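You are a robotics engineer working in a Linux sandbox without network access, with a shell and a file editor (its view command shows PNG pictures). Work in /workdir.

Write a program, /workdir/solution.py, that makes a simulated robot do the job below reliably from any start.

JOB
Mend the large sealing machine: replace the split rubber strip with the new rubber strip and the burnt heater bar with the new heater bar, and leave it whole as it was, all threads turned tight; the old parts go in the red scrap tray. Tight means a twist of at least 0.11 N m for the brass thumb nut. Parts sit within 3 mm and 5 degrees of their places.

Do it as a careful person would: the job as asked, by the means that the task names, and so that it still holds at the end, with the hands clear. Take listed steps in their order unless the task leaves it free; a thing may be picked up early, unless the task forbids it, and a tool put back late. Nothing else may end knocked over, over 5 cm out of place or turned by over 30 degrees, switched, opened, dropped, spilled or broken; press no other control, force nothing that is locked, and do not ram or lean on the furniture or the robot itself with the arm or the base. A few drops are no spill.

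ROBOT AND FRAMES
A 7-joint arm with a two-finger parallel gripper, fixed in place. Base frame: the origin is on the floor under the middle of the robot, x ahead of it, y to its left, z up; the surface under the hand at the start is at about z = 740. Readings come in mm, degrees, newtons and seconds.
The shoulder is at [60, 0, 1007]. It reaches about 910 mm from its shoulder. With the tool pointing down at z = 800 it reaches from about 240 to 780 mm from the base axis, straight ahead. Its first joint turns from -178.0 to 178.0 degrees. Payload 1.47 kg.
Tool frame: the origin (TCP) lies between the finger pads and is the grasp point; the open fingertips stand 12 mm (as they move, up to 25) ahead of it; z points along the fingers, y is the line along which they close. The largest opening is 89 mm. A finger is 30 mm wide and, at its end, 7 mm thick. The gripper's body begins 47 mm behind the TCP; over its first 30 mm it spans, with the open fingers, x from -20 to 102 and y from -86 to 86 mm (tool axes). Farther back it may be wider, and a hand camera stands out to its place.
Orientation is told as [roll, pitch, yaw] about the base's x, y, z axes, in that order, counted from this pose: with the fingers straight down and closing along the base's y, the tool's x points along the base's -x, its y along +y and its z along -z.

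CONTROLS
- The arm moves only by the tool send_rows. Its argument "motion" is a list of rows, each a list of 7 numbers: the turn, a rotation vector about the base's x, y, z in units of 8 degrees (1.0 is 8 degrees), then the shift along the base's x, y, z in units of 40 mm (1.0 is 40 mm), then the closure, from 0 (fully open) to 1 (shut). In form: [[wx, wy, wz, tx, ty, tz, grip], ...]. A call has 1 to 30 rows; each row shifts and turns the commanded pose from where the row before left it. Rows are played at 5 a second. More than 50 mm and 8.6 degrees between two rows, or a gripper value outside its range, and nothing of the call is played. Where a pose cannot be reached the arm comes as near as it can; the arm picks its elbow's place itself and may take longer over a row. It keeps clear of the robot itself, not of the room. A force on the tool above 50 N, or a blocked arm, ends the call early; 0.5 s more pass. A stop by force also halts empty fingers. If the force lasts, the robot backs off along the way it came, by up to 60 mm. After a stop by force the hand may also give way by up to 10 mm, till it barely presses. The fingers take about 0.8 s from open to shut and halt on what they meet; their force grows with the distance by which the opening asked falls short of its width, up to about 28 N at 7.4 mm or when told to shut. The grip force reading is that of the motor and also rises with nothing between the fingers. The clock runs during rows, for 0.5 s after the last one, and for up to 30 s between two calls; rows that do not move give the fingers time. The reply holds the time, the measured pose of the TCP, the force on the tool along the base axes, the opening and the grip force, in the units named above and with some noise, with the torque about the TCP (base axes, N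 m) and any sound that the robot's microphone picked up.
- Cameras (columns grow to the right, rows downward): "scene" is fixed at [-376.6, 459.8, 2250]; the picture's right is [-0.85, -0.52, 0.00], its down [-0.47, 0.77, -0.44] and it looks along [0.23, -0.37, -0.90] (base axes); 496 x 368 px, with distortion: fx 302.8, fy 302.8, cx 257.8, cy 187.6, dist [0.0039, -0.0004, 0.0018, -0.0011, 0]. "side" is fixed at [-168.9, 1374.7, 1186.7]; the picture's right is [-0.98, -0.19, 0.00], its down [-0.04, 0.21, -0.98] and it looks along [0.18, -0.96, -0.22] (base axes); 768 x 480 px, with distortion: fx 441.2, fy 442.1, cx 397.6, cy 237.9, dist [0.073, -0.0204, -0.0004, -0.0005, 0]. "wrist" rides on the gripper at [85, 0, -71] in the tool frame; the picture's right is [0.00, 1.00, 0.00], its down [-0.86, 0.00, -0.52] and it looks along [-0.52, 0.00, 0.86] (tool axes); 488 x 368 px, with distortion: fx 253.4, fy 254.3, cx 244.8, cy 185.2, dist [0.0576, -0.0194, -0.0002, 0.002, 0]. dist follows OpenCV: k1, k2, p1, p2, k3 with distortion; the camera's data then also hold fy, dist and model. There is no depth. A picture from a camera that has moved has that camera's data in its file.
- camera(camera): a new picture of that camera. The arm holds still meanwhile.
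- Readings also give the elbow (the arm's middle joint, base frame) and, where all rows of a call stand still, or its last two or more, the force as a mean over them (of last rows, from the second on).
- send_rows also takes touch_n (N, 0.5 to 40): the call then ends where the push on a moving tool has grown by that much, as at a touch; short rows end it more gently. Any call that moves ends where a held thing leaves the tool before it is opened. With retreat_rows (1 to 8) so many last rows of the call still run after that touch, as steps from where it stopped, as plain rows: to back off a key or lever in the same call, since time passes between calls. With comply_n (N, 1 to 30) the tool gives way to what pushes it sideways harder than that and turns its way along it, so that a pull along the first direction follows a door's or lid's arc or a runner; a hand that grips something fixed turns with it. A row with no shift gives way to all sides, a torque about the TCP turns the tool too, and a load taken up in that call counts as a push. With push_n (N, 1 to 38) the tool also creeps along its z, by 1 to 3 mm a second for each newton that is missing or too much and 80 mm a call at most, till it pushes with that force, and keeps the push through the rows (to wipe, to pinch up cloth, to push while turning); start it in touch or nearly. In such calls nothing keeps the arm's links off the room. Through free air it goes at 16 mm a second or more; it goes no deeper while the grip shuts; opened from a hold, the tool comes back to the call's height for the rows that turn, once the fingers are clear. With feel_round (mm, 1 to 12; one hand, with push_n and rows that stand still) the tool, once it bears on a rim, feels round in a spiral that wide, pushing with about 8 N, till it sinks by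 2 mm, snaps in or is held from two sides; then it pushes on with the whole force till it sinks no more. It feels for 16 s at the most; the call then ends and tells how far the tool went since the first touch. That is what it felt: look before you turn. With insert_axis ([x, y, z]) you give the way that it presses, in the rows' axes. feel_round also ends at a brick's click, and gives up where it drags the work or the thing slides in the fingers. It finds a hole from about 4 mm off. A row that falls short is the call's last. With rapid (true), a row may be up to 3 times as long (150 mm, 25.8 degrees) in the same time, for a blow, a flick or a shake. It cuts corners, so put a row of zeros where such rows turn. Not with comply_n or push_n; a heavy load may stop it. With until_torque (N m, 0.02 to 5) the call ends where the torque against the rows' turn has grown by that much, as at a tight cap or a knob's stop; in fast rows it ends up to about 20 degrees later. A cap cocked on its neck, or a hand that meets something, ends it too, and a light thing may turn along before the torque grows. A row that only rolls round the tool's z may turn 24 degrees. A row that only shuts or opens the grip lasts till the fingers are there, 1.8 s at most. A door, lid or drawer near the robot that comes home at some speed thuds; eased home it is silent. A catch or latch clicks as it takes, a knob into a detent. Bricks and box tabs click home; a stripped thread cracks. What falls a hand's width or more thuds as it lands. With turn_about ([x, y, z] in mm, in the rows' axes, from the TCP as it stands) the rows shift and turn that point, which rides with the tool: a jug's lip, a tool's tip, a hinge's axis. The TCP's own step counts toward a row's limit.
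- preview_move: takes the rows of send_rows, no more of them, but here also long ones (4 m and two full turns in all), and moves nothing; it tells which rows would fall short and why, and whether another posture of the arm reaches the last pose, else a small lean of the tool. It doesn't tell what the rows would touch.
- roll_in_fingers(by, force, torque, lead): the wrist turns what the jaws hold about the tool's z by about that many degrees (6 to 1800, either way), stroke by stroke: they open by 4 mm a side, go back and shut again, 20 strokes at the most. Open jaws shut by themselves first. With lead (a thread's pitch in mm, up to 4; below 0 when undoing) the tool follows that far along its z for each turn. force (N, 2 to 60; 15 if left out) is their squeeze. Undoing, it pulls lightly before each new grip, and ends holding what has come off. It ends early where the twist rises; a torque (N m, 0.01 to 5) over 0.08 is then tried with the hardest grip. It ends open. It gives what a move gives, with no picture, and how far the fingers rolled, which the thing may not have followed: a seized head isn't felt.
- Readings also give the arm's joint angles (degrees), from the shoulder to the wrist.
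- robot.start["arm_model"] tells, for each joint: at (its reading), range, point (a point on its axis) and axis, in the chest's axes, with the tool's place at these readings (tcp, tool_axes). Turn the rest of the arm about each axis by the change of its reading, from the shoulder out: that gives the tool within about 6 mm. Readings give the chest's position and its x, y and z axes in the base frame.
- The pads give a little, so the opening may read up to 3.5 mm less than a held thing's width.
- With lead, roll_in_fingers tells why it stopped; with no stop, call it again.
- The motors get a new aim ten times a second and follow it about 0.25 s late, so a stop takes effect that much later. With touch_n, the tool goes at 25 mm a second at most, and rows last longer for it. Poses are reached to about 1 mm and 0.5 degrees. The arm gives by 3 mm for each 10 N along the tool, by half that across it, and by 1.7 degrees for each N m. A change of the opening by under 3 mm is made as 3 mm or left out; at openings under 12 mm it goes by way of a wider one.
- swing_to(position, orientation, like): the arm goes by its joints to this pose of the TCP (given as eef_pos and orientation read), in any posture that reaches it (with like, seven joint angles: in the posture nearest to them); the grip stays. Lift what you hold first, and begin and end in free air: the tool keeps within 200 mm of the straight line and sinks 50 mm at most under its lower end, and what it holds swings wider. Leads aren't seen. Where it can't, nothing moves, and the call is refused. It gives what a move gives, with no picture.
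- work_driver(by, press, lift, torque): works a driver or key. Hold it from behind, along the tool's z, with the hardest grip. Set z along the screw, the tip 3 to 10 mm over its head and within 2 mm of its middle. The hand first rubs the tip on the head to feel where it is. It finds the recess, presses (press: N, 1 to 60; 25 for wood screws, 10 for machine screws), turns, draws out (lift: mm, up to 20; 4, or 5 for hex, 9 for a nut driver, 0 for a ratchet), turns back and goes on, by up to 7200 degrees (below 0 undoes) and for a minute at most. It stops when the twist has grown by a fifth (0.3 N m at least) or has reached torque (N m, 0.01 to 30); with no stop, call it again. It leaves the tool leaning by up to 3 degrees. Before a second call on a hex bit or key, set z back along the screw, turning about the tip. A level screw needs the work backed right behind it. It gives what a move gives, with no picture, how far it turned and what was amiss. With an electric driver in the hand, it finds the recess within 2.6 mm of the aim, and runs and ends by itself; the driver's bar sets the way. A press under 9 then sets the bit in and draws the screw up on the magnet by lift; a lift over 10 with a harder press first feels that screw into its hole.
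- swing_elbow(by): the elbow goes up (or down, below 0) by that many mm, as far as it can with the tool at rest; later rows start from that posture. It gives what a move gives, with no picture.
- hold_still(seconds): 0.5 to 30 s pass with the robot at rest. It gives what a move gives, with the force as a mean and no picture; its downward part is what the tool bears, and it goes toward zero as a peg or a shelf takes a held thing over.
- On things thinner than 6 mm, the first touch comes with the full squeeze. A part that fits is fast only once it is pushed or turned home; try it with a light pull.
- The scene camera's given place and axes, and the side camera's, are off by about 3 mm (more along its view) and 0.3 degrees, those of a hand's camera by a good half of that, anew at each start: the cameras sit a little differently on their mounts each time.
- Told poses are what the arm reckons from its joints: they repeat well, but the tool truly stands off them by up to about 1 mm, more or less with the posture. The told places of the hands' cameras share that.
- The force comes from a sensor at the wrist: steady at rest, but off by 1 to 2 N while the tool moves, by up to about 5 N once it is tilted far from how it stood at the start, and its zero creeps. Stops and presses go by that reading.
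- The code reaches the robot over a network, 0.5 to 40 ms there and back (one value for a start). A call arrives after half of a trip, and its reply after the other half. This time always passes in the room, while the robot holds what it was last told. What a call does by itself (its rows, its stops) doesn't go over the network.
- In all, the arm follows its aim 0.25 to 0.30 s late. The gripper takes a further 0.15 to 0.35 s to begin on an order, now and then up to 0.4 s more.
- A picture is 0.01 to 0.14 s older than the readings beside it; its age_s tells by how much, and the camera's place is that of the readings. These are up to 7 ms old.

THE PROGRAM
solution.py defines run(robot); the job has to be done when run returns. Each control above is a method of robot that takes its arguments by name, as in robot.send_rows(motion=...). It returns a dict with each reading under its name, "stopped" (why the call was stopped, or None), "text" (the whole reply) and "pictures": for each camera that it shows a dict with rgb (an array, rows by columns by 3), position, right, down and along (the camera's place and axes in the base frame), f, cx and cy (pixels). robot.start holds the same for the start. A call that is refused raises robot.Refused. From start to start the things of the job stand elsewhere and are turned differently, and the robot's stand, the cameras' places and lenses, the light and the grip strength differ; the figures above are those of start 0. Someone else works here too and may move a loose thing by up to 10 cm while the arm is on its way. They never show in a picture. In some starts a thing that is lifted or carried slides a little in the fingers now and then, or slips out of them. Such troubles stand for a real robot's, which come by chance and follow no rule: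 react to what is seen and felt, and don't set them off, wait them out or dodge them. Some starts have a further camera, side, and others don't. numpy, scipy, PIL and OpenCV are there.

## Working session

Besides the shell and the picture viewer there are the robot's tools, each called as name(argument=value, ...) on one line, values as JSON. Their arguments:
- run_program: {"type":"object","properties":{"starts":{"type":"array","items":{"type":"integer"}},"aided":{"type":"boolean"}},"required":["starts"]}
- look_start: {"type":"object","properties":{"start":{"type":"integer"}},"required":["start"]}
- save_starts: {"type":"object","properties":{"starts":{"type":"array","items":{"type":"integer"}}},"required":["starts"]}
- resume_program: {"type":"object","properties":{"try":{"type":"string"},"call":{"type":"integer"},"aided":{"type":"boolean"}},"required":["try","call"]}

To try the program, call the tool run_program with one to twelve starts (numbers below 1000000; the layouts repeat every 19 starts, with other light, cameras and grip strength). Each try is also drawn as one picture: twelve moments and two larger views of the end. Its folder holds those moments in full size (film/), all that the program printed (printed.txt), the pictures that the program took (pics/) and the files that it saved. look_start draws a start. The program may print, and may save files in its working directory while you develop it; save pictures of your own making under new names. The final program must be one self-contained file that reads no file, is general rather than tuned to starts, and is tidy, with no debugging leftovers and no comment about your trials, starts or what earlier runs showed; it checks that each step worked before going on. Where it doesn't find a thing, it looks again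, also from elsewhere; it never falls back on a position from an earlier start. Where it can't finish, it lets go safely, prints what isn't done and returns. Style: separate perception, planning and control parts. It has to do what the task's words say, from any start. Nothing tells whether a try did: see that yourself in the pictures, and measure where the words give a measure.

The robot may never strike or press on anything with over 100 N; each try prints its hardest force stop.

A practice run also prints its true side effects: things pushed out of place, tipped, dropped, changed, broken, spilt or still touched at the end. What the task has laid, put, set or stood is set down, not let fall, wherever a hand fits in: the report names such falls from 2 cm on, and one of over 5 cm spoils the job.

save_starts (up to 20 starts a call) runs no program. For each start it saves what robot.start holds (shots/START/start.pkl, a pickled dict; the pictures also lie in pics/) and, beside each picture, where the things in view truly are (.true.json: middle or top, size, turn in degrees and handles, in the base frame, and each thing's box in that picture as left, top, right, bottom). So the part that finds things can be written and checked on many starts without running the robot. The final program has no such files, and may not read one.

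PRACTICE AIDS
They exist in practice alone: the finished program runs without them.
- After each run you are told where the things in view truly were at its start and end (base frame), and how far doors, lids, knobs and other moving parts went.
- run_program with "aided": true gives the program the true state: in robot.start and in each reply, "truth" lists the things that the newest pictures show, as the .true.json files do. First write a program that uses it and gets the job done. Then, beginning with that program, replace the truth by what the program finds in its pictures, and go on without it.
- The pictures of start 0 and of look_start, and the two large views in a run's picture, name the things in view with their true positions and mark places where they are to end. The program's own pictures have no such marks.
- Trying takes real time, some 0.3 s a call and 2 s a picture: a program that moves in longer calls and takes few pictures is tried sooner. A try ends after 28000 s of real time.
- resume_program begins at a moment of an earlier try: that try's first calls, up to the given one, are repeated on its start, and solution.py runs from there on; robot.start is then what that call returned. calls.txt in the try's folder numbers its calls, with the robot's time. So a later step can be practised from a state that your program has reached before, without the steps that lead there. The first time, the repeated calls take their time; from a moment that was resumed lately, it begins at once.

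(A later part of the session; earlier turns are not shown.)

```bash
cd /workdir; cat src/f_job.py
```

```text
# ---------------------------------------------------------------- the job

NEAR_ROUND = survey_poses(470, (75, 50, 25, 0, -20))
FAR_ROUND = survey_poses(560, (-70, -45, -15, 12, 38, 62, 90, 105))
BENCH_CENTRE, BENCH_RADIUS = np.array([430.0, 180.0, TABLE]), 600.0
GROOVE = Pose.flat((0, GROOVE_V, GROOVE_FLOOR), 0)
RECESS = Pose.flat((0, 0, RECESS_FLOOR), 0)
PARKING_U, PARKING_V, CLEAR_OF_BAR = 124.0, 42.0, 30.0
NUT_RISE, NUT_OPENING, TOPPLED = 38.3, 29.0, 25.0
FAINT, CLEAR = 0.2, 0.37
BEDDED = 1.3
SNUG, TIGHT, VERY_TIGHT = 0.04, 0.13, 0.27
STRIP_SLOTS, BAR_SLOTS = (-27, -19), (1, 14, 28, -14, -28)


class Bench:
    """Keeps track of the things on the bench and takes the hand safely among them."""

    def __init__(self, arm):
        self.arm, self.rng = arm, np.random.default_rng(0)
        self.machine, self.tray = Thing("machine", (MACHINE,)), Thing("scrap tray", (TRAY,))
        self.new_strip, self.old_strip = Thing("new strip", NEW_STRIP), Thing("split strip", OLD_STRIP)
        self.new_bar, self.old_bar = Thing("new heater bar", NEW_BAR), Thing("burnt heater bar", OLD_BAR)
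        self.nuts = {end: Thing("thumb nut", (NUT,)) for end in ENDS}

    def parts_besides(self, thing):
        """The other parts that lie at known places."""
        parts = (self.new_strip, self.old_strip, self.new_bar, self.old_bar, *self.nuts.values())
        return [part for part in parts if part.pose and not part.lost and part not in (thing, self.arm.load)]

    def solids(self, thing):
        """All that is known to stand on the table besides that thing, as boxes."""
        boxes = [(part.pose, part.shape.size) for part in self.parts_besides(thing)]
        for owner, pieces in ((self.machine, MACHINE_BOXES), (self.tray, TRAY_BOXES)):
            boxes += [(owner.pose.moved(u, v), size) for u, v, *size in pieces]
        return boxes

    def decoys(self, thing):
        """The corners of all that could be taken for a long thing, or for its edges."""
        solids = [(part.pose, part.shape.size) for part in self.parts_besides(thing)]
        solids += [(self.machine.pose.moved(u, v, DECK), (length, width, top - DECK))
                   for u, v, length, width, top in RING_BOXES + SEAT_BOXES]
        return [pose.place(box(size)) for pose, size in solids]

    def travel(self, goal):
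        arm = self.arm
        if arm.load:
            height, step = CARRY_LEVEL + arm.held.origin[2], 25.0
        else:
            height, step = CARRY_LEVEL + FINGERTIP, ROW_SHIFT
        arm.follow(route(arm.tool, goal, height, self.turning_spot(goal.origin)), step)

    def turning_spot(self, goal):
        """A point on the way with room round it for the hand and its load."""
        machine, tray = self.machine.pose, self.tray.pose
        if machine is None:
            return goal
        for point in (goal, self.arm.tool.origin):
            if over_machine(machine, point, far_edge=HINGE_V) or (tray and over_tray(tray, point)):
                return point
        spots = [machine.point(0, HINGE_V / 2)] + ([tray.origin] if tray else [])
        return min(spots, key=lambda spot: span(spot, goal) + span(spot, self.arm.tool.origin))

    def regain_posture(self):
        """Brings the elbow back to where it was for the calibration, as the arm's errors go with its posture."""
        aloft = overview(at(self.arm.tool.origin, TABLE), 220)
        self.travel(aloft)
        with suppress(self.arm.robot.Refused):
            self.arm.swing(aloft)

    def look_from(self, tool):
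        self.travel(tool)
        return self.arm.look()

    def look_past_load(self):
        view, arm = self.arm.look(), self.arm
        if arm.load:
            view.hide(arm.held.carried(view.tool).place(box(arm.load.shape.size, margin=3)))
        return view

    def look_for(self, thing):
        """A view with the decoys masked."""
        view = self.look_past_load()
        if thing.shape is not NUT:
            for corners in self.decoys(thing):
                view.hide(corners)
        return view

    def surveys(self, look):
        """Yields views of the whole bench: those of a near round, then those of a far round as well."""
        views = []
        for pose in NEAR_ROUND:
            self.travel(pose)
            views.append(look())
        yield views
        self.travel(FAR_ROUND[0])
        for pose in (*FAR_ROUND, NEAR_ROUND[0]):
            with suppress(self.arm.robot.Refused):
                self.arm.swing(pose)
                views.append(look())
        yield views

    def discover(self):
        """Finds the machine, calibrates the camera on it, and finds the tray and the spares."""
        arm = self.arm
        arm.move(arm.tool.at_height(max(arm.z, NEAR_ROUND[0].origin[2])))
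        arm.swing(NEAR_ROUND[0])
        for views in self.surveys(arm.look):
            if self.machine.pose is None:
                self.find_machine(views)
            if self.machine.pose is not None:
                missing = [thing for thing in (self.tray, self.new_strip, self.new_bar)
                           if thing.pose is None and not self.spot(thing, views, BENCH_CENTRE, BENCH_RADIUS)]
                if not missing:
                    return
        raise Trouble(f"the {(missing[0] if self.machine.pose else self.machine).name} was not found")

    def find_machine(self, views):
        for score, guess in search(MACHINE, views, TABLE, BENCH_CENTRE, BENCH_RADIUS)[:2]:
            if score < 0.04:
                break
            close = [self.look_from(viewpoint(guess.point(0, 60, 240), guess.yaw))]
            guess = fit(WHOLE_MACHINE, close, guess, RESTING).pose
            for end in ENDS:
                spot = guess.point(end * STUD_U, 0, 110)
                yaws = sorted(square_yaws(guess, spot)[:3])
                close += [self.look_from(hand(spot, yaw)) for yaw in yaws[::-end]]
            result = calibrate(close, guess)
            if result.good:
                self.machine.expect(result.pose)
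                self.old_strip.expect(GROOVE.carried(result.pose))
                self.old_bar.expect(RECESS.carried(result.pose))
                for end, nut in self.nuts.items():
                    nut.expect(result.pose.moved(end * STUD_U, 0, DECK))
                return
            self.arm.mount[:] = 0

    def spot(self, thing, views, centre, radius):
        """Searches the views for a thing that lies flat on the table, or for a nut there or on the machine."""
        others, machine = self.parts_besides(thing), self.machine.pose

        def allowed(on_deck, pose):
            return (over_machine(machine, pose.origin) == on_deck
                    and all(span(pose.origin, other.pose.origin) > 10 for other in others))

        if thing.shape is not NUT:
            return thing.spot(views, TABLE, centre, radius, partial(allowed, False))
        guesses = [guess for on_deck, level in ((True, machine.origin[2] + DECK), (False, TABLE))
                   for guess in search(NUT, views, level, centre, radius, partial(allowed, on_deck))]
        return any(self.trace_nut(thing, pose) for _, pose in sorted(guesses, key=lambda guess: -guess[0])[:3])

    def trace_nut(self, nut, guess):
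        """Looks from all round how a nut lies at about that place, and tells whether it is there."""
        self.arm.move(self.arm.tool.at_height(max(self.arm.z, CARRY_LEVEL + FINGERTIP)))
        self.arm.open(60)
        views = [self.look_from(tool) for tool in nut_views(guess.origin, self.arm.tool)]
        decoys = [part.pose.place(box(part.shape.size, margin=1)) for part in self.parts_besides(nut)
                  if part.shape is NUT or part.shape.tab_paint]
        pose = NutTracer(views, guess, decoys).find(self.rng)
        if pose is None:
            return False
        u, v, _ = self.machine.pose.local(pose.origin)
        nut.loose = pose.tilt > TOPPLED or np.hypot(abs(u) - STUD_U, v) > 5
        if nut.loose and (pose.tilt > TOPPLED or v < CLEAR_OF_BAR or not over_machine(self.machine.pose, pose.origin)):
            nut.expect(pose, rough=True)
        else:
            nut.expect(Pose.flat(pose.point(0, 0, HEAD_MIDDLE) - UP * HEAD_MIDDLE, 0))
        return True

    def find(self, thing):
        """Looks for a thing round where it last was, from two sides, then all over the bench."""
        if thing.loose and thing.shape.paint:
            return self.trace(thing)
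        centre = at(thing.pose.origin, TABLE)
        for side in (1, 1, -1):
            self.travel(overview(centre, 220, side))
            if self.spot(thing, [self.look_for(thing)], centre, 200):
                return
            self.arm.play([REST] * 8)
        for views in self.surveys(partial(self.look_for, thing)):
            if self.spot(thing, views, BENCH_CENTRE, BENCH_RADIUS):
                return
        raise Trouble(f"the {thing.name} was not found")

    def trace(self, thing):
        """Finds a long thing that has gone astray: from afar, where it was lost or elsewhere, and then from near."""
        def look(guess, height, reach, rounds):
            views = [self.look_from(tool) for tool in side_views(guess, height, self.arm.tool)]
            tracer = Tracer(thing.shape, views, self.solids(thing), self.decoys(thing))
            return tracer.find(guess, reach, rounds, self.rng)

        last = Pose.flat(thing.pose.origin, thing.pose.yaw)
        for place in (last, last.moved(yaw=90), self.machine.pose.moved(v=HINGE_V), self.tray.pose):
            score, pose = look(place, 300, 180, 8)
            for _ in range(2):
                if score < FAINT:
                    break
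                rough = Pose.flat(pose.origin, pose.yaw)
                score, pose = look(rough, 180, 65, 2)
                if score > CLEAR and span(pose.origin, rough.origin) < 25 and abs(wrap(pose.yaw - rough.yaw, 180)) < 10:
                    thing.expect(pose, rough=True)
                    return
        raise Trouble(f"the {thing.name} was not found")

    def stays(self, thing, tool):
        """Looks whether a thing is about where it was thought to be, and finds it if it is not."""
        self.travel(tool)
        shift = thing.follow(self.look_for(thing))
        if shift == np.inf:
            self.find(thing)
        return shift < MOVED

    def confirm(self, thing, viewpoints):
        """Looks at a thing from the poses that viewpoints gives for it until it is seen at rest from all."""
        if thing.lost:
            self.find(thing)
        for _ in range(4):
            if thing.rough or all(self.stays(thing, tool) for tool in viewpoints()):
                return
        raise Trouble(f"the {thing.name} was not seen at rest")

    def in_tray(self, thing):
        """Looks whether an old part lies in the tray, and finds it if it is not where it was left."""
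        tray = self.tray
        self.confirm(tray, lambda: side_views(tray.pose, 220, self.arm.tool)[:1])
        if thing.lost or not lies_in(tray.pose, thing) or not hides_tray(thing, self.arm.look()):
            self.find(thing)
        return lies_in(tray.pose, thing)

    def machine_here(self, view):
        """The machine's pose as this view shows it, which takes in the arm's own errors here."""
        for part in self.parts_besides(None):
            if part.shape is NUT:
                view.hide(part.pose.place(box(NUT_SIZE)))
        result = fit(MACHINE, [view], self.machine.pose, UNMOVED, reach=5.0)
        if result.good and result.pose.gap(self.machine.pose, MACHINE_LENGTH) < STIRRED:
            return result.pose
        self.refind_machine()
        raise Trouble("the machine was not where it had been")

    def refind_machine(self):
        old = self.machine.pose
        self.travel(overview(old.point(0, HINGE_V), 260))
        view = self.look_past_load()
        for _, guess in search(MACHINE, [view], old.origin[2], old.origin, 150)[:1]:
            views = [view]
            for end in ENDS:
                spot = guess.point(end * STUD_U, 0, 110)
                self.travel(hand(spot, square_yaws(guess, spot)[0]))
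                views.append(self.look_past_load())
            result = fit(MACHINE, views, Pose(guess.origin, turn(UP * (guess.yaw - old.yaw)) @ old.axes), RESTING)
            if result.good:
                self.machine.expect(result.pose)


class Job:
    """The steps of the repair. Each can be begun again after a trouble, from wherever that left things."""

    def __init__(self, robot):
        self.arm = Arm(robot)
        self.bench = Bench(self.arm)
        self.height_errors = np.zeros(2)
        self.free_twists = []

    def steps(self):
        bench = self.bench
        return [("find the machine, the spares and the tray", bench.discover),
                ("scrap the split strip", lambda: self.scrap(bench.old_strip, self.pry_out_strip, STRIP_SLOTS)),
                ("put in the new strip", self.fit_strip),
                ("press the new strip home", self.press_strip),
                ("feel how high the nuts stand", self.gauge_nuts),
                ("undo the first nut", lambda: self.undo_nut(1)),
                ("undo the second nut", lambda: self.undo_nut(-1)),
                ("scrap the burnt bar", lambda: self.scrap(bench.old_bar, self.lift_out_bar, BAR_SLOTS)),
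                ("put in the new bar", self.fit_bar),
                ("bed the new bar in its recess", self.bed_bar),
                ("put back the first nut", lambda: self.start_nut(1)),
                ("tighten the first nut", lambda: self.tighten_nut(1)),
                ("put back the second nut", lambda: self.start_nut(-1)),
                ("tighten the second nut", lambda: self.tighten_nut(-1)),
                ("see that the split strip is in the tray", lambda: self.check_scrap(bench.old_strip)),
                ("see that the burnt bar is in the tray", lambda: self.check_scrap(bench.old_bar))]

    def persist(self, step, tries=12):
        for left in reversed(range(tries)):
            try:
                return step()
            except Trouble as trouble:
                print(f"Trouble: {trouble}.")
                if not left:
                    raise

    def withdraw(self):
        """Sets down whatever is held and takes the hand clear."""
        arm = self.arm
        if arm.load:
            arm.lower(TABLE + FINGERTIP, step=3.0)
        arm.open(arm.state["width"] + 8)
        aloft = at(SHOULDER + 420 * unit(azimuth(arm.tool.origin)), TABLE + 260)
        self.bench.travel(viewpoint(aloft, yaw_of(arm.tool)))

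    # handling

    def reach_down(self, grip, deeper=0.0):
        """Lowers the fingers round a thing, that much deeper if they can, and tells whether their way was free."""
        arm = self.arm
        slack = 3.5 + arm.opening / 2 * abs(grip.axes[2, 1])
        self.bench.travel(grip.at_height(max(grip.origin[2] + 12, CARRY_LEVEL + FINGERTIP - 10)))
        if not (arm.lower(grip.origin[2] + 10, force=4.0, step=3.0) or arm.lower(grip.origin[2] - deeper)):
< truncated lines 312-468 >
...ay.pose, thing):
                grip, solids = best_grip(thing, bench.solids(thing)), bench.solids(thing) + thing.snags
                slot = scrap_place(bench.tray.pose, bench.machine.pose, slots[0])
                if abs(slot.local(ends_of(thing))[:, 1]).max() < 9 or not grip or room(*grip, solids) < 1:
                    return
            self.pick(thing)
        self.lay_in_slot(slots)

    def lay_in_slot(self, slots):
        if not any(self.lay_on_tray(partial(scrap_place, aside=slot), 4.0) for slot in slots):
            raise Trouble(f"the {self.arm.load.name} came down on something")

    def check_scrap(self, thing):
        """Puts an old part back if it no longer lies in the tray."""
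        if self.arm.load is not thing:
            if self.bench.in_tray(thing):
                return
            self.pick(thing)
        self.lay_in_slot(BAR_SLOTS)

    # the strip

    def pry_out_strip(self):
        """Levers the strip out of its groove over a corner of the fingertips."""
        arm, strip = self.arm, self.bench.old_strip
        grip = self.reach_into_machine(GROOVE, strip, 24)
        self.height_errors[:] = arm.z - grip.origin[2]
        arm.close(strip)
        arm.sounds = ""
        fulcrum = grip.axes @ (-15.0, 0.0, FINGERTIP)
        for _ in range(8):
            arm.play([(grip.axes[:, 1] * 2, STILL)], turn_about=fulcrum.tolist())
            if "pop" in arm.sounds:
                break
        arm.open(24)
        self.touch_deck(grip)
        arm.move(arm.tool.raised(1))
        arm.close(strip)
        held = squared(strip, arm.tool)
        if arm.feel(12, 3.0, step=2.0):
            raise Trouble("the split strip is still fast in its groove")
        arm.take(strip, held)

    def tip_over(self, spare):
        """Gives a spare a quarter turn towards upright, across the tray's rims where the lower finger has room."""
        arm, bench, tray = self.arm, self.bench, self.bench.tray
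        arm.open(26)
        bench.confirm(tray, lambda: [overview(tray.pose.origin, 150)])
        place = staging_place(tray.pose, bench.machine.pose)
        back = -tray_frame(tray.pose, bench.machine.pose)[0].axes[:, 0]
        foot, depth = spare.shape.foot, spare.shape.size[2] - 2.7
        sides = ENDS if foot == 2 else (foot * np.sign(back @ place.axes[:, 1]),)
        solids, wishes = bench.solids(spare) + spare.snags, {"offsets": (0,), "depth": depth, "sides": sides}
        choice = best_grip(spare, solids, **wishes)
        if not choice or room(*choice, solids) < 1:
            self.pick(spare)
            return
        self.pick(spare, **wishes)
        if spare.rough:
            return
        bench.travel(hand_on(place, 1, 0, 55))
        arm.move(tipping_hand(place, back, arm.held, spare.shape.size[2]), step=15)
        arm.lower(arm.z - 18, force=1.5, step=1.0)
        arm.open(spare.shape.size[1] + 5)
        arm.move(arm.tool.shifted(18 * back), step=2)
        arm.move(arm.tool.raised(50))
        arm.move(hand_on(place, 1, 0, 70))
        spare.expect(place.shifted(3 * back))

    def fit_strip(self):
        arm = self.arm
        self.fetch(self.bench.new_strip)
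        home = self.feel_into(GROOVE, DECK - GROOVE_FLOOR, 1.3, 2.0)
        arm.lower(home.origin[2] - 3, step=1.0)
        if not arm.press(32, until="snap"):
            arm.move(home.raised(9), step=4)
            raise Trouble("the new strip did not snap into its groove")
        arm.open(24)

    def press_strip(self):
        errors = []
        for u in (80, -80):
            error = self.touch_top(GROOVE, STRIP_SIZE[2], u)
            before = self.arm.z
            self.arm.press(10 if error < 1.2 else 25)
            errors.append(error + self.arm.z - before)
        if max(map(abs, errors)) > 1.8:
            raise Trouble("the new strip does not lie home")

    # the bar

    def lift_out_bar(self):
        arm, bar = self.arm, self.bench.old_bar
        self.reach_into_machine(RECESS, bar, 22)
        arm.move(arm.tool.raised(2))
        arm.close(bar)
        grip = arm.tool
        arm.take(bar, squared(bar, grip))
        if arm.feel(22, 10.0, step=2.0):
            arm.lower(grip.origin[2])
            arm.open(22)
            bar.loose = False
            raise Trouble("the burnt bar jammed on its studs")

    def fit_bar(self):
        arm = self.arm
        self.fetch(self.bench.new_bar)
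        home = self.feel_into(RECESS, STUD_TOP - RECESS_FLOOR, 5.0, 1.2)
        arm.lower(home.origin[2] - 2, force=4.0, step=1.0)
        arm.open(22)

    def bed_bar(self):
        """Rubs the bar's ends in turn until it has dropped off the rim of its recess."""
        errors = []
        for u in (85, -85) * 4:
            errors.append(self.touch_top(RECESS, BAR_SIZE[2], u))
            if len(errors) > 1 and max(map(abs, errors[-2:])) < BEDDED:
                return
            if max(errors[-2:]) >= BEDDED:
                self.arm.rub(2.2, 2.5)
        raise Trouble("the new bar does not lie home")

    # the nuts

    def touch_nut(self, end):
        return self.touch_top(RECESS, NUT_TOP - RECESS_FLOOR, end * STUD_U)

    def gauge_nuts(self):
        """Feels the tight nuts' heights, by which the new bar and the nuts on it are judged later."""
        errors = np.array([self.touch_nut(-1), self.touch_nut(1)])
        if abs(errors).max() > 2.7:
            self.bench.refind_machine()
            raise Trouble("the nuts were not felt where they had been seen")
        self.height_errors += errors

    def look_at_stud(self, end):
        """The stud's foot on the deck's level, as seen from over it."""
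        bench = self.bench
        spot = bench.machine.pose.point(end * STUD_U, 0, 90)
        bench.travel(hand(spot, square_yaws(bench.machine.pose, spot)[0]))
        return bench.machine_here(bench.look_past_load()).moved(end * STUD_U, 0, DECK)

    def grip_nut(self, nut, yaw):
        """Takes a fresh grip on a nut that is on its stud, and tells the torque reading from before it."""
        arm, grip = self.arm, hand(nut.pose.point(0, 0, NUT_RISE), yaw)
        arm.open(NUT_OPENING)
        if span(arm.tool.origin, grip.origin) > 3 or arm.z > grip.origin[2] + 7:
            if not self.reach_down(grip):
                raise Trouble("the fingers came down on the nut")
        else:
            arm.spin(yaw - yaw_of(arm.tool))
        if np.linalg.norm(arm.tool.origin - grip.origin) > 0.6:
            arm.move(grip)
        self.free_twists.append(arm.twist)
        arm.close(nut)

    def undo_nut(self, end):
        """Parks a nut, from its stud or from wherever it has got to."""
        nut = self.bench.nuts[end]
        if nut.loose:
            self.recover_nut(end)
        if nut.loose:
            self.pick_nut(nut, yaw_of(self.arm.tool))
        else:
            self.unscrew_nut(end)
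        self.park_nut(end)

    def unscrew_nut(self, end):
        arm, nut = self.arm, self.bench.nuts[end]
        arm.open(NUT_OPENING)
        stud = self.look_at_stud(end)
        first, last = screwing_yaws(stud, stud.origin, 1)
        nut.loose = True
        for _ in range(20):
            nut.expect(stud)
            self.grip_nut(nut, first)
            arm.spin(last - first, rise=NUT_PITCH * (last - first) / 360)
            if not arm.feel(5, 3.0):
                arm.take(nut, Pose(UP * (NUT_RISE - 4.4), DOWNWARD))
                return
        arm.open(NUT_OPENING)
        raise Trouble("the nut does not come off")

    def recover_nut(self, end):
        """Finds a nut that has gone astray and, step by step, gets it to stand upright on the machine."""
        arm, nut = self.arm, self.bench.nuts[end]
        for _ in range(8):
            if arm.load and nut.rough:
                self.right_nut(nut)
            elif arm.load:
                self.park_nut(end)
            else:
                arm.open(max(arm.state["width"], NUT_OPENING))
            self.bench.find(nut)
            if not nut.rough:
                return
            self.pick_stray_nut(nut)
        raise Trouble("the nut could not be stood up")

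    def pick_stray_nut(self, nut):
        arm, bench = self.arm, self.bench
        choice = best_nut_grip(nut.pose, bench.machine.pose, bench.solids(nut) + nut.snags)
        if choice is None:
            raise Trouble("the nut is out of reach")
        grip, opening, held = choice
        arm.open(opening)
        bench.travel(grip.at_height(max(CARRY_LEVEL + FINGERTIP, grip.origin[2] + 18)))
        if not arm.lower(grip.origin[2] + 18, force=4.0, step=3.0):
            arm.settle(grip.raised(18), np.zeros((1, 3)), 0.6)
        if arm.lower(grip.origin[2]):
            arm.move(arm.tool.raised(0.5))
        if arm.z - FINGERTIP > nut.pose.place(NUT_RIMS)[:, 2].max() - NUT_BITE + 1:
            nut.snags += snags_beside(grip, opening)
            raise Trouble("the fingers met something beside the nut")
        arm.close(nut, slack=11.5)
        arm.take(nut, held.shifted(UP * (arm.z - grip.origin[2])))
        if arm.feel(20, 6.0, step=2.0):
            arm.open(opening)
            nut.lost = True
            raise Trouble("the fingers took hold of more than the nut")

    def right_nut(self, nut):
        arm = self.arm
        upright, goal = righting_hands(self.bench.machine.pose, arm.held)
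        self.bench.travel(upright)
        arm.move(goal.raised(20), step=15)
        arm.settle(goal.raised(5), arm.held.origin[None], 0.8)
        arm.lower(goal.origin[2] - 4, force=1.5, step=1.0)
        arm.open(arm.state["width"] + NUT_PLAY)
        nut.lost = True
        arm.move(arm.tool.raised(30), step=6)
        arm.move(upright)
        self.bench.regain_posture()

    def park_nut(self, end):
        arm = self.arm
        spot = self.bench.machine.pose.point(end * PARKING_U, PARKING_V, DECK)
        goal = hand(spot + UP * arm.held.origin[2], yaw_of(arm.tool))
        self.carry_nut(goal)
        if not self.set_down(goal):
            raise Trouble("the nut came down on something")

    def carry_nut(self, goal):
        """Takes the nut over a place, just clear of the studs."""
        arm, nut = self.arm, self.arm.load
        height = self.bench.machine.pose.origin[2] + STUD_TOP + arm.held.origin[2] + 4
        if arm.z < height - 1 and arm.feel(height - arm.z, 5.0, step=2.0):
            arm.open(NUT_OPENING)
            nut.lost = True
            raise Trouble("the nut caught on something")
        arm.follow([goal.at_height(height)], step=8)

    def pick_nut(self, nut, yaw):
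        """Takes up a loose nut; two grips at right angles tell just where it is in the fingers."""
        arm, bench, rise = self.arm, self.bench, NUT_RISE - 2
        yaw = min(square_yaws(bench.machine.pose, nut.pose.origin), key=lambda square: abs(square - yaw))
        before = yaw - 90 * np.sign(yaw - mid_yaw(nut.pose.origin))
        arm.open(27)
        bench.confirm(nut, lambda: [hand(nut.pose.point(0, 0, rise + 30), before)] * 2)
        if nut.rough:
            raise Trouble("the nut has fallen")
        arm.open(27)
        if not self.reach_down(hand(nut.pose.point(0, 0, rise), before)):
            raise Trouble("the fingers came down on the nut")
        arm.close(nut)
        tool = arm.tool
        centre = nut.pose.origin - tool.axes[:, 1] * tool.local(nut.pose.origin)[1]
        arm.open(27)
        grip = hand(centre + UP * rise, yaw)
        arm.follow([tool.raised(4), grip.raised(4), grip])
        arm.close(nut)
        arm.take(nut, Pose(arm.tool.local(centre) * (1, 0, 1), DOWNWARD))

    def start_nut(self, end):
        """Feels the nut onto its stud and turns it until the thread holds it."""
        arm, nut = self.arm, self.bench.nuts[end]
        if arm.load or nut.lost or nut.rough:
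            self.recover_nut(end)
        if not nut.loose:
            self.undo_nut(end)
        stud = self.look_at_stud(end)
        first, last = screwing_yaws(stud, stud.origin, -1)
        self.pick_nut(nut, first)
        top = stud.origin + UP * (STUD_TOP - DECK)
        for offset in dither(0.5, 10):
            goal = hand(top + offset - hand(STILL, first).place(arm.held.origin), first)
            self.carry_nut(goal)
            arm.settle(goal.raised(2), arm.held.origin[None], 0.3)
            arm.lower(goal.origin[2] - 10, force=1.5, step=0.6)
            if arm.z < goal.origin[2] - 4:
                break
        else:
            raise Trouble("the nut did not go over its stud")
        for _ in range(3):
            arm.play([(STILL, -1.2 * UP), REST])
            arm.spin(last - first, rise=NUT_PITCH * (last - first) / 360)
            if arm.feel(4, 2.5, step=0.7):
                arm.open(NUT_OPENING)
                nut.expect(stud)
                return
            arm.spin(first - last)
            arm.lower(goal.origin[2] - 10, force=1.5, step=0.6)
        raise Trouble("the nut did not take on its thread")

    def tighten_nut(self, end):
        """Runs the nut down and turns it on in small steps until the measured twist is well over the one asked."""
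        arm, nut = self.arm, self.bench.nuts[end]
        stud, twists = nut.pose, []
        first = mid_yaw(stud.origin) + STROKE / 2
        for _ in range(16):
            nut.expect(stud)
            self.grip_nut(nut, first)
            while (angle := first - STROKE - yaw_of(arm.tool)) < -10:
                if not twists and not arm.spin(angle, rise=NUT_PITCH * angle / 360, until_torque=0.06):
                    break
                arm.spin(-8)
                twists.append(arm.twist - np.median(self.free_twists[-6:]))
                if len(twists) >= 3 and np.median(twists[-5:]) < SNUG:
                    twists = []
                elif twist := final_twist(twists):
                    arm.open(NUT_OPENING)
                    if abs(self.touch_nut(end)) > 1.8:
                        raise Trouble("the nut is not down on the bar")
                    print(f"A nut is tight, at {twist:.2f} N m.")
                    return
        raise Trouble("the nut does not get tight")


def final_twist(twists):
    """The twist that shows a nut to be tight, or None. The readings chatter once the pads slip on the knurl,
    so it is a median; and a nut goes on tightening under slipping pads, so it is not taken early."""
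    for count, window, least in ((5, 5, VERY_TIGHT), (16, 10, TIGHT)):
        if len(twists) >= count and np.median(twists[-window:]) > least:
            return np.median(twists[-window:])
    return None


def run(robot):
    job = Job(robot)
    steps = job.steps()
    try:
        while steps:
            job.persist(steps[0][1])
            steps.pop(0)
    except (Trouble, robot.Refused) as reason:
        print(f"Gave up, as {reason}. Not done: {'; '.join(name for name, _ in steps)}.")
    try:
        job.persist(job.withdraw, tries=3)
    except (Trouble, robot.Refused) as reason:
        print(f"The hand is not clear, as {reason}.")
```

```bash
cd /workdir; sed -n 305,475p src/f_job.py
```

```text
    def reach_down(self, grip, deeper=0.0):
        """Lowers the fingers round a thing, that much deeper if they can, and tells whether their way was free."""
        arm = self.arm
        slack = 3.5 + arm.opening / 2 * abs(grip.axes[2, 1])
        self.bench.travel(grip.at_height(max(grip.origin[2] + 12, CARRY_LEVEL + FINGERTIP - 10)))
        if not (arm.lower(grip.origin[2] + 10, force=4.0, step=3.0) or arm.lower(grip.origin[2] - deeper)):
            return True
        free = arm.z < grip.origin[2] + slack
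        arm.move(arm.tool.raised(0.8 if free else 12))
        return free

    def push_clear(self, thing):
        """Pushes a thing that is hemmed in to where the fingers have room; tells whether there was a way."""
        arm = self.arm
        push = best_push(thing, self.bench.solids(thing) + thing.snags)
        if push is None:
            return False
        start, end, opening = push
        arm.open(opening)
        if self.reach_down(start):
            arm.follow([end.at_height(arm.z)], step=5, touch_n=6.0)
            thing.pose = thing.pose.shifted(at(arm.tool.origin - start.origin, 0))
        arm.move(arm.tool.raised(25))
        thing.lost = True
        return True

    def pick(self, thing, **wishes):
        """Takes up a long thing that lies loose."""
        arm, bench = self.arm, self.bench

        def plan():
            choice = best_grip(thing, bench.solids(thing) + thing.snags, **wishes)
            if choice is None:
                raise Trouble(f"the {thing.name} is out of reach")
            return choice

        arm.open(26)
        bench.confirm(thing, lambda: grip_views(thing, plan()[0]))
        grip, opening = plan()
        thing.loose, thing.views = True, []
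        if room(grip, opening, bench.solids(thing) + thing.snags) < -0.5 and self.push_clear(thing):
            raise Trouble(f"the {thing.name} was hemmed in")
        arm.open(opening)
        if not self.reach_down(grip, deeper=3.0 * thing.rough):
            thing.lost = thing.rough
            thing.snags += snags_beside(grip, opening)
            raise Trouble(f"the fingers met something beside the {thing.name}")
        arm.close(thing)
        arm.take(thing, squared(thing, arm.tool))
        arm.move(arm.tool.raised(12), step=6)

    def set_down(self, goal, force=2.0):
        """Lowers the load from over the hand's goal until it rests, and lets go unless it rests too high."""
        arm = self.arm
        over = arm.tool
        arm.lower(goal.origin[2] - 4, force)
        if arm.z > goal.origin[2] + 7:
            arm.move(over)
            return False
        thing, level = arm.load, arm.held.carried(goal).origin[2]
        arm.open(thing.shape.size[1] + 7)
        thing.expect(Pose.flat(at(thing.pose.origin, level), thing.pose.yaw), thing.shape)
        arm.move(arm.tool.raised(20))
        return True

    def lay_on_tray(self, place, force):
        """Sets the load down at a place that is given in the tray's frame; tells whether that worked."""
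        arm, bench = self.arm, self.bench

        def goal():
            return hand_for(easier_way(place(bench.tray.pose, bench.machine.pose), arm.held, arm.tool), arm.held)

        bench.confirm(bench.tray, lambda: [goal().at_height(CARRY_LEVEL + arm.held.origin[2])])
        bench.travel(goal().raised(22))
        return self.set_down(goal(), force)

    def fetch(self, spare):
        """Takes up a spare upright and by its middle; one that lies awkwardly is first laid across the tray."""
        arm, bench = self.arm, self.bench
        for _ in range(8):
            if arm.load and not self.lay_on_tray(staging_place, 3.0):
                raise Trouble(f"the {spare.name} came down on something")
            arm.open(40)
            bench.confirm(spare, lambda: end_views(spare, arm.tool))
            if spare.shape.foot and not spare.rough:
                self.tip_over(spare)
                continue
            self.pick(spare)
            if not spare.shape.foot and not spare.rough and abs(arm.held.origin[0]) < 5:
                return
        raise Trouble(f"the {spare.name} could not be taken upright")

    def reach_into_machine(self, seat, thing, opening):
        """Puts the open fingers round the middle of a part in its seat, their tips just over the deck."""
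        arm, bench = self.arm, self.bench
        arm.open(opening)
        thing.expect(seat.carried(bench.machine.pose))
        side = min(ENDS, key=lambda side: wrist_turn(hand_on(thing.pose, side, 0, 0)))
        view = bench.look_from(hand_on(thing.pose, side, 60, 85))
        thing.expect(seat.carried(bench.machine_here(view)))
        grip = hand_on(thing.pose, side, 0, DECK - seat.origin[2] + FINGERTIP)
        bench.travel(grip.raised(14))
        self.touch_deck(grip)
        return grip

    def touch_deck(self, grip):
        arm = self.arm
        arm.settle(grip.raised(5), np.zeros((1, 3)), 0.8)
        if not arm.lower(grip.origin[2] - 3) or arm.z > grip.origin[2] + 3:
            raise Trouble("the fingers did not come down on the deck")

    def sight(self, seat):
        """Tells the hand's pose that puts the load in its seat, from a view of the machine's end."""
        arm, bench = self.arm, self.bench
        target = easier_way(seat.carried(bench.machine.pose), arm.held, arm.tool)
        seat = target.within(bench.machine.pose)
        bench.travel(hand_for(target, arm.held).moved(u=40).at_height(CARRY_LEVEL + arm.held.origin[2]))
        return hand_for(seat.carried(bench.machine_here(bench.look_past_load())), arm.held)

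    def touch_beside(self, home, rim, force):
        """Touches the load down beside its seat, where it rests rim higher, and corrects the home's height by that."""
        arm = self.arm
        arm.move(home.moved(v=5).at_height(arm.z), step=20)
        if not arm.lower(home.origin[2] + rim + 5, step=2.5):
            arm.lower(home.origin[2] + rim - 4, force, step=0.7)
        if abs(arm.z - rim - home.origin[2]) > 3.7:
            raise Trouble(f"the {arm.load.name} does not sit square in the fingers")
        return home.at_height(arm.z - rim)

    def feel_into(self, seat, rim, sink, force):
        """Tries the load on its seat and round about, until it sinks that far below the seat's rim."""
        arm = self.arm
        marks = arm.held.place(np.array([[STUD_U, 0, 0], [-STUD_U, 0, 0]]))
        for attempt, offset in enumerate(dither(0.6, 12)):
            if attempt % 6 == 0:
                home = self.touch_beside(self.sight(seat), rim, force)
            arm.move(arm.tool.at_height(home.origin[2] + rim + 5), step=4)
            arm.settle(home.moved(*offset).raised(rim + 3), marks, 0.4)
            arm.lower(home.origin[2] + rim - sink - 2, force, step=0.7)
            if arm.z < home.origin[2] + rim - sink:
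                return home
        raise Trouble(f"the {arm.load.name} did not go into its place")

    def touch_top(self, seat, height, u):
        """Comes down on a part with the shut fingertips and tells how much too high it lies there."""
        arm, bench = self.arm, self.bench
        error = np.interp(u, (-STUD_U, STUD_U), self.height_errors)
        top = seat.carried(bench.machine.pose).moved(u, 0, height + error)
        side = min(ENDS, key=lambda side: abs(yaw_of(hand_on(top, side, 0, 0)) - yaw_of(arm.tool)))
        touch = hand_on(top, side, 0, tip_length(0))
        arm.move(arm.tool.at_height(max(arm.z, touch.origin[2] + 12)))
        arm.open(0)
        bench.travel(touch.raised(8))
        arm.lower(touch.origin[2] - 3)
        return arm.z - touch.origin[2]

    def scrap(self, thing, take_out, slots):
        arm, bench = self.arm, self.bench
        if not thing.loose:
            take_out()
        elif arm.load is not thing:
            bench.find(thing)
            if lies_in(bench.tray.pose, thing):
                grip, solids = best_grip(thing, bench.solids(thing)), bench.solids(thing) + thing.snags
                slot = scrap_place(bench.tray.pose, bench.machine.pose, slots[0])
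                if abs(slot.local(ends_of(thing))[:, 1]).max() < 9 or not grip or room(*grip, solids) < 1:
                    return
            self.pick(thing)
        self.lay_in_slot(slots)
```

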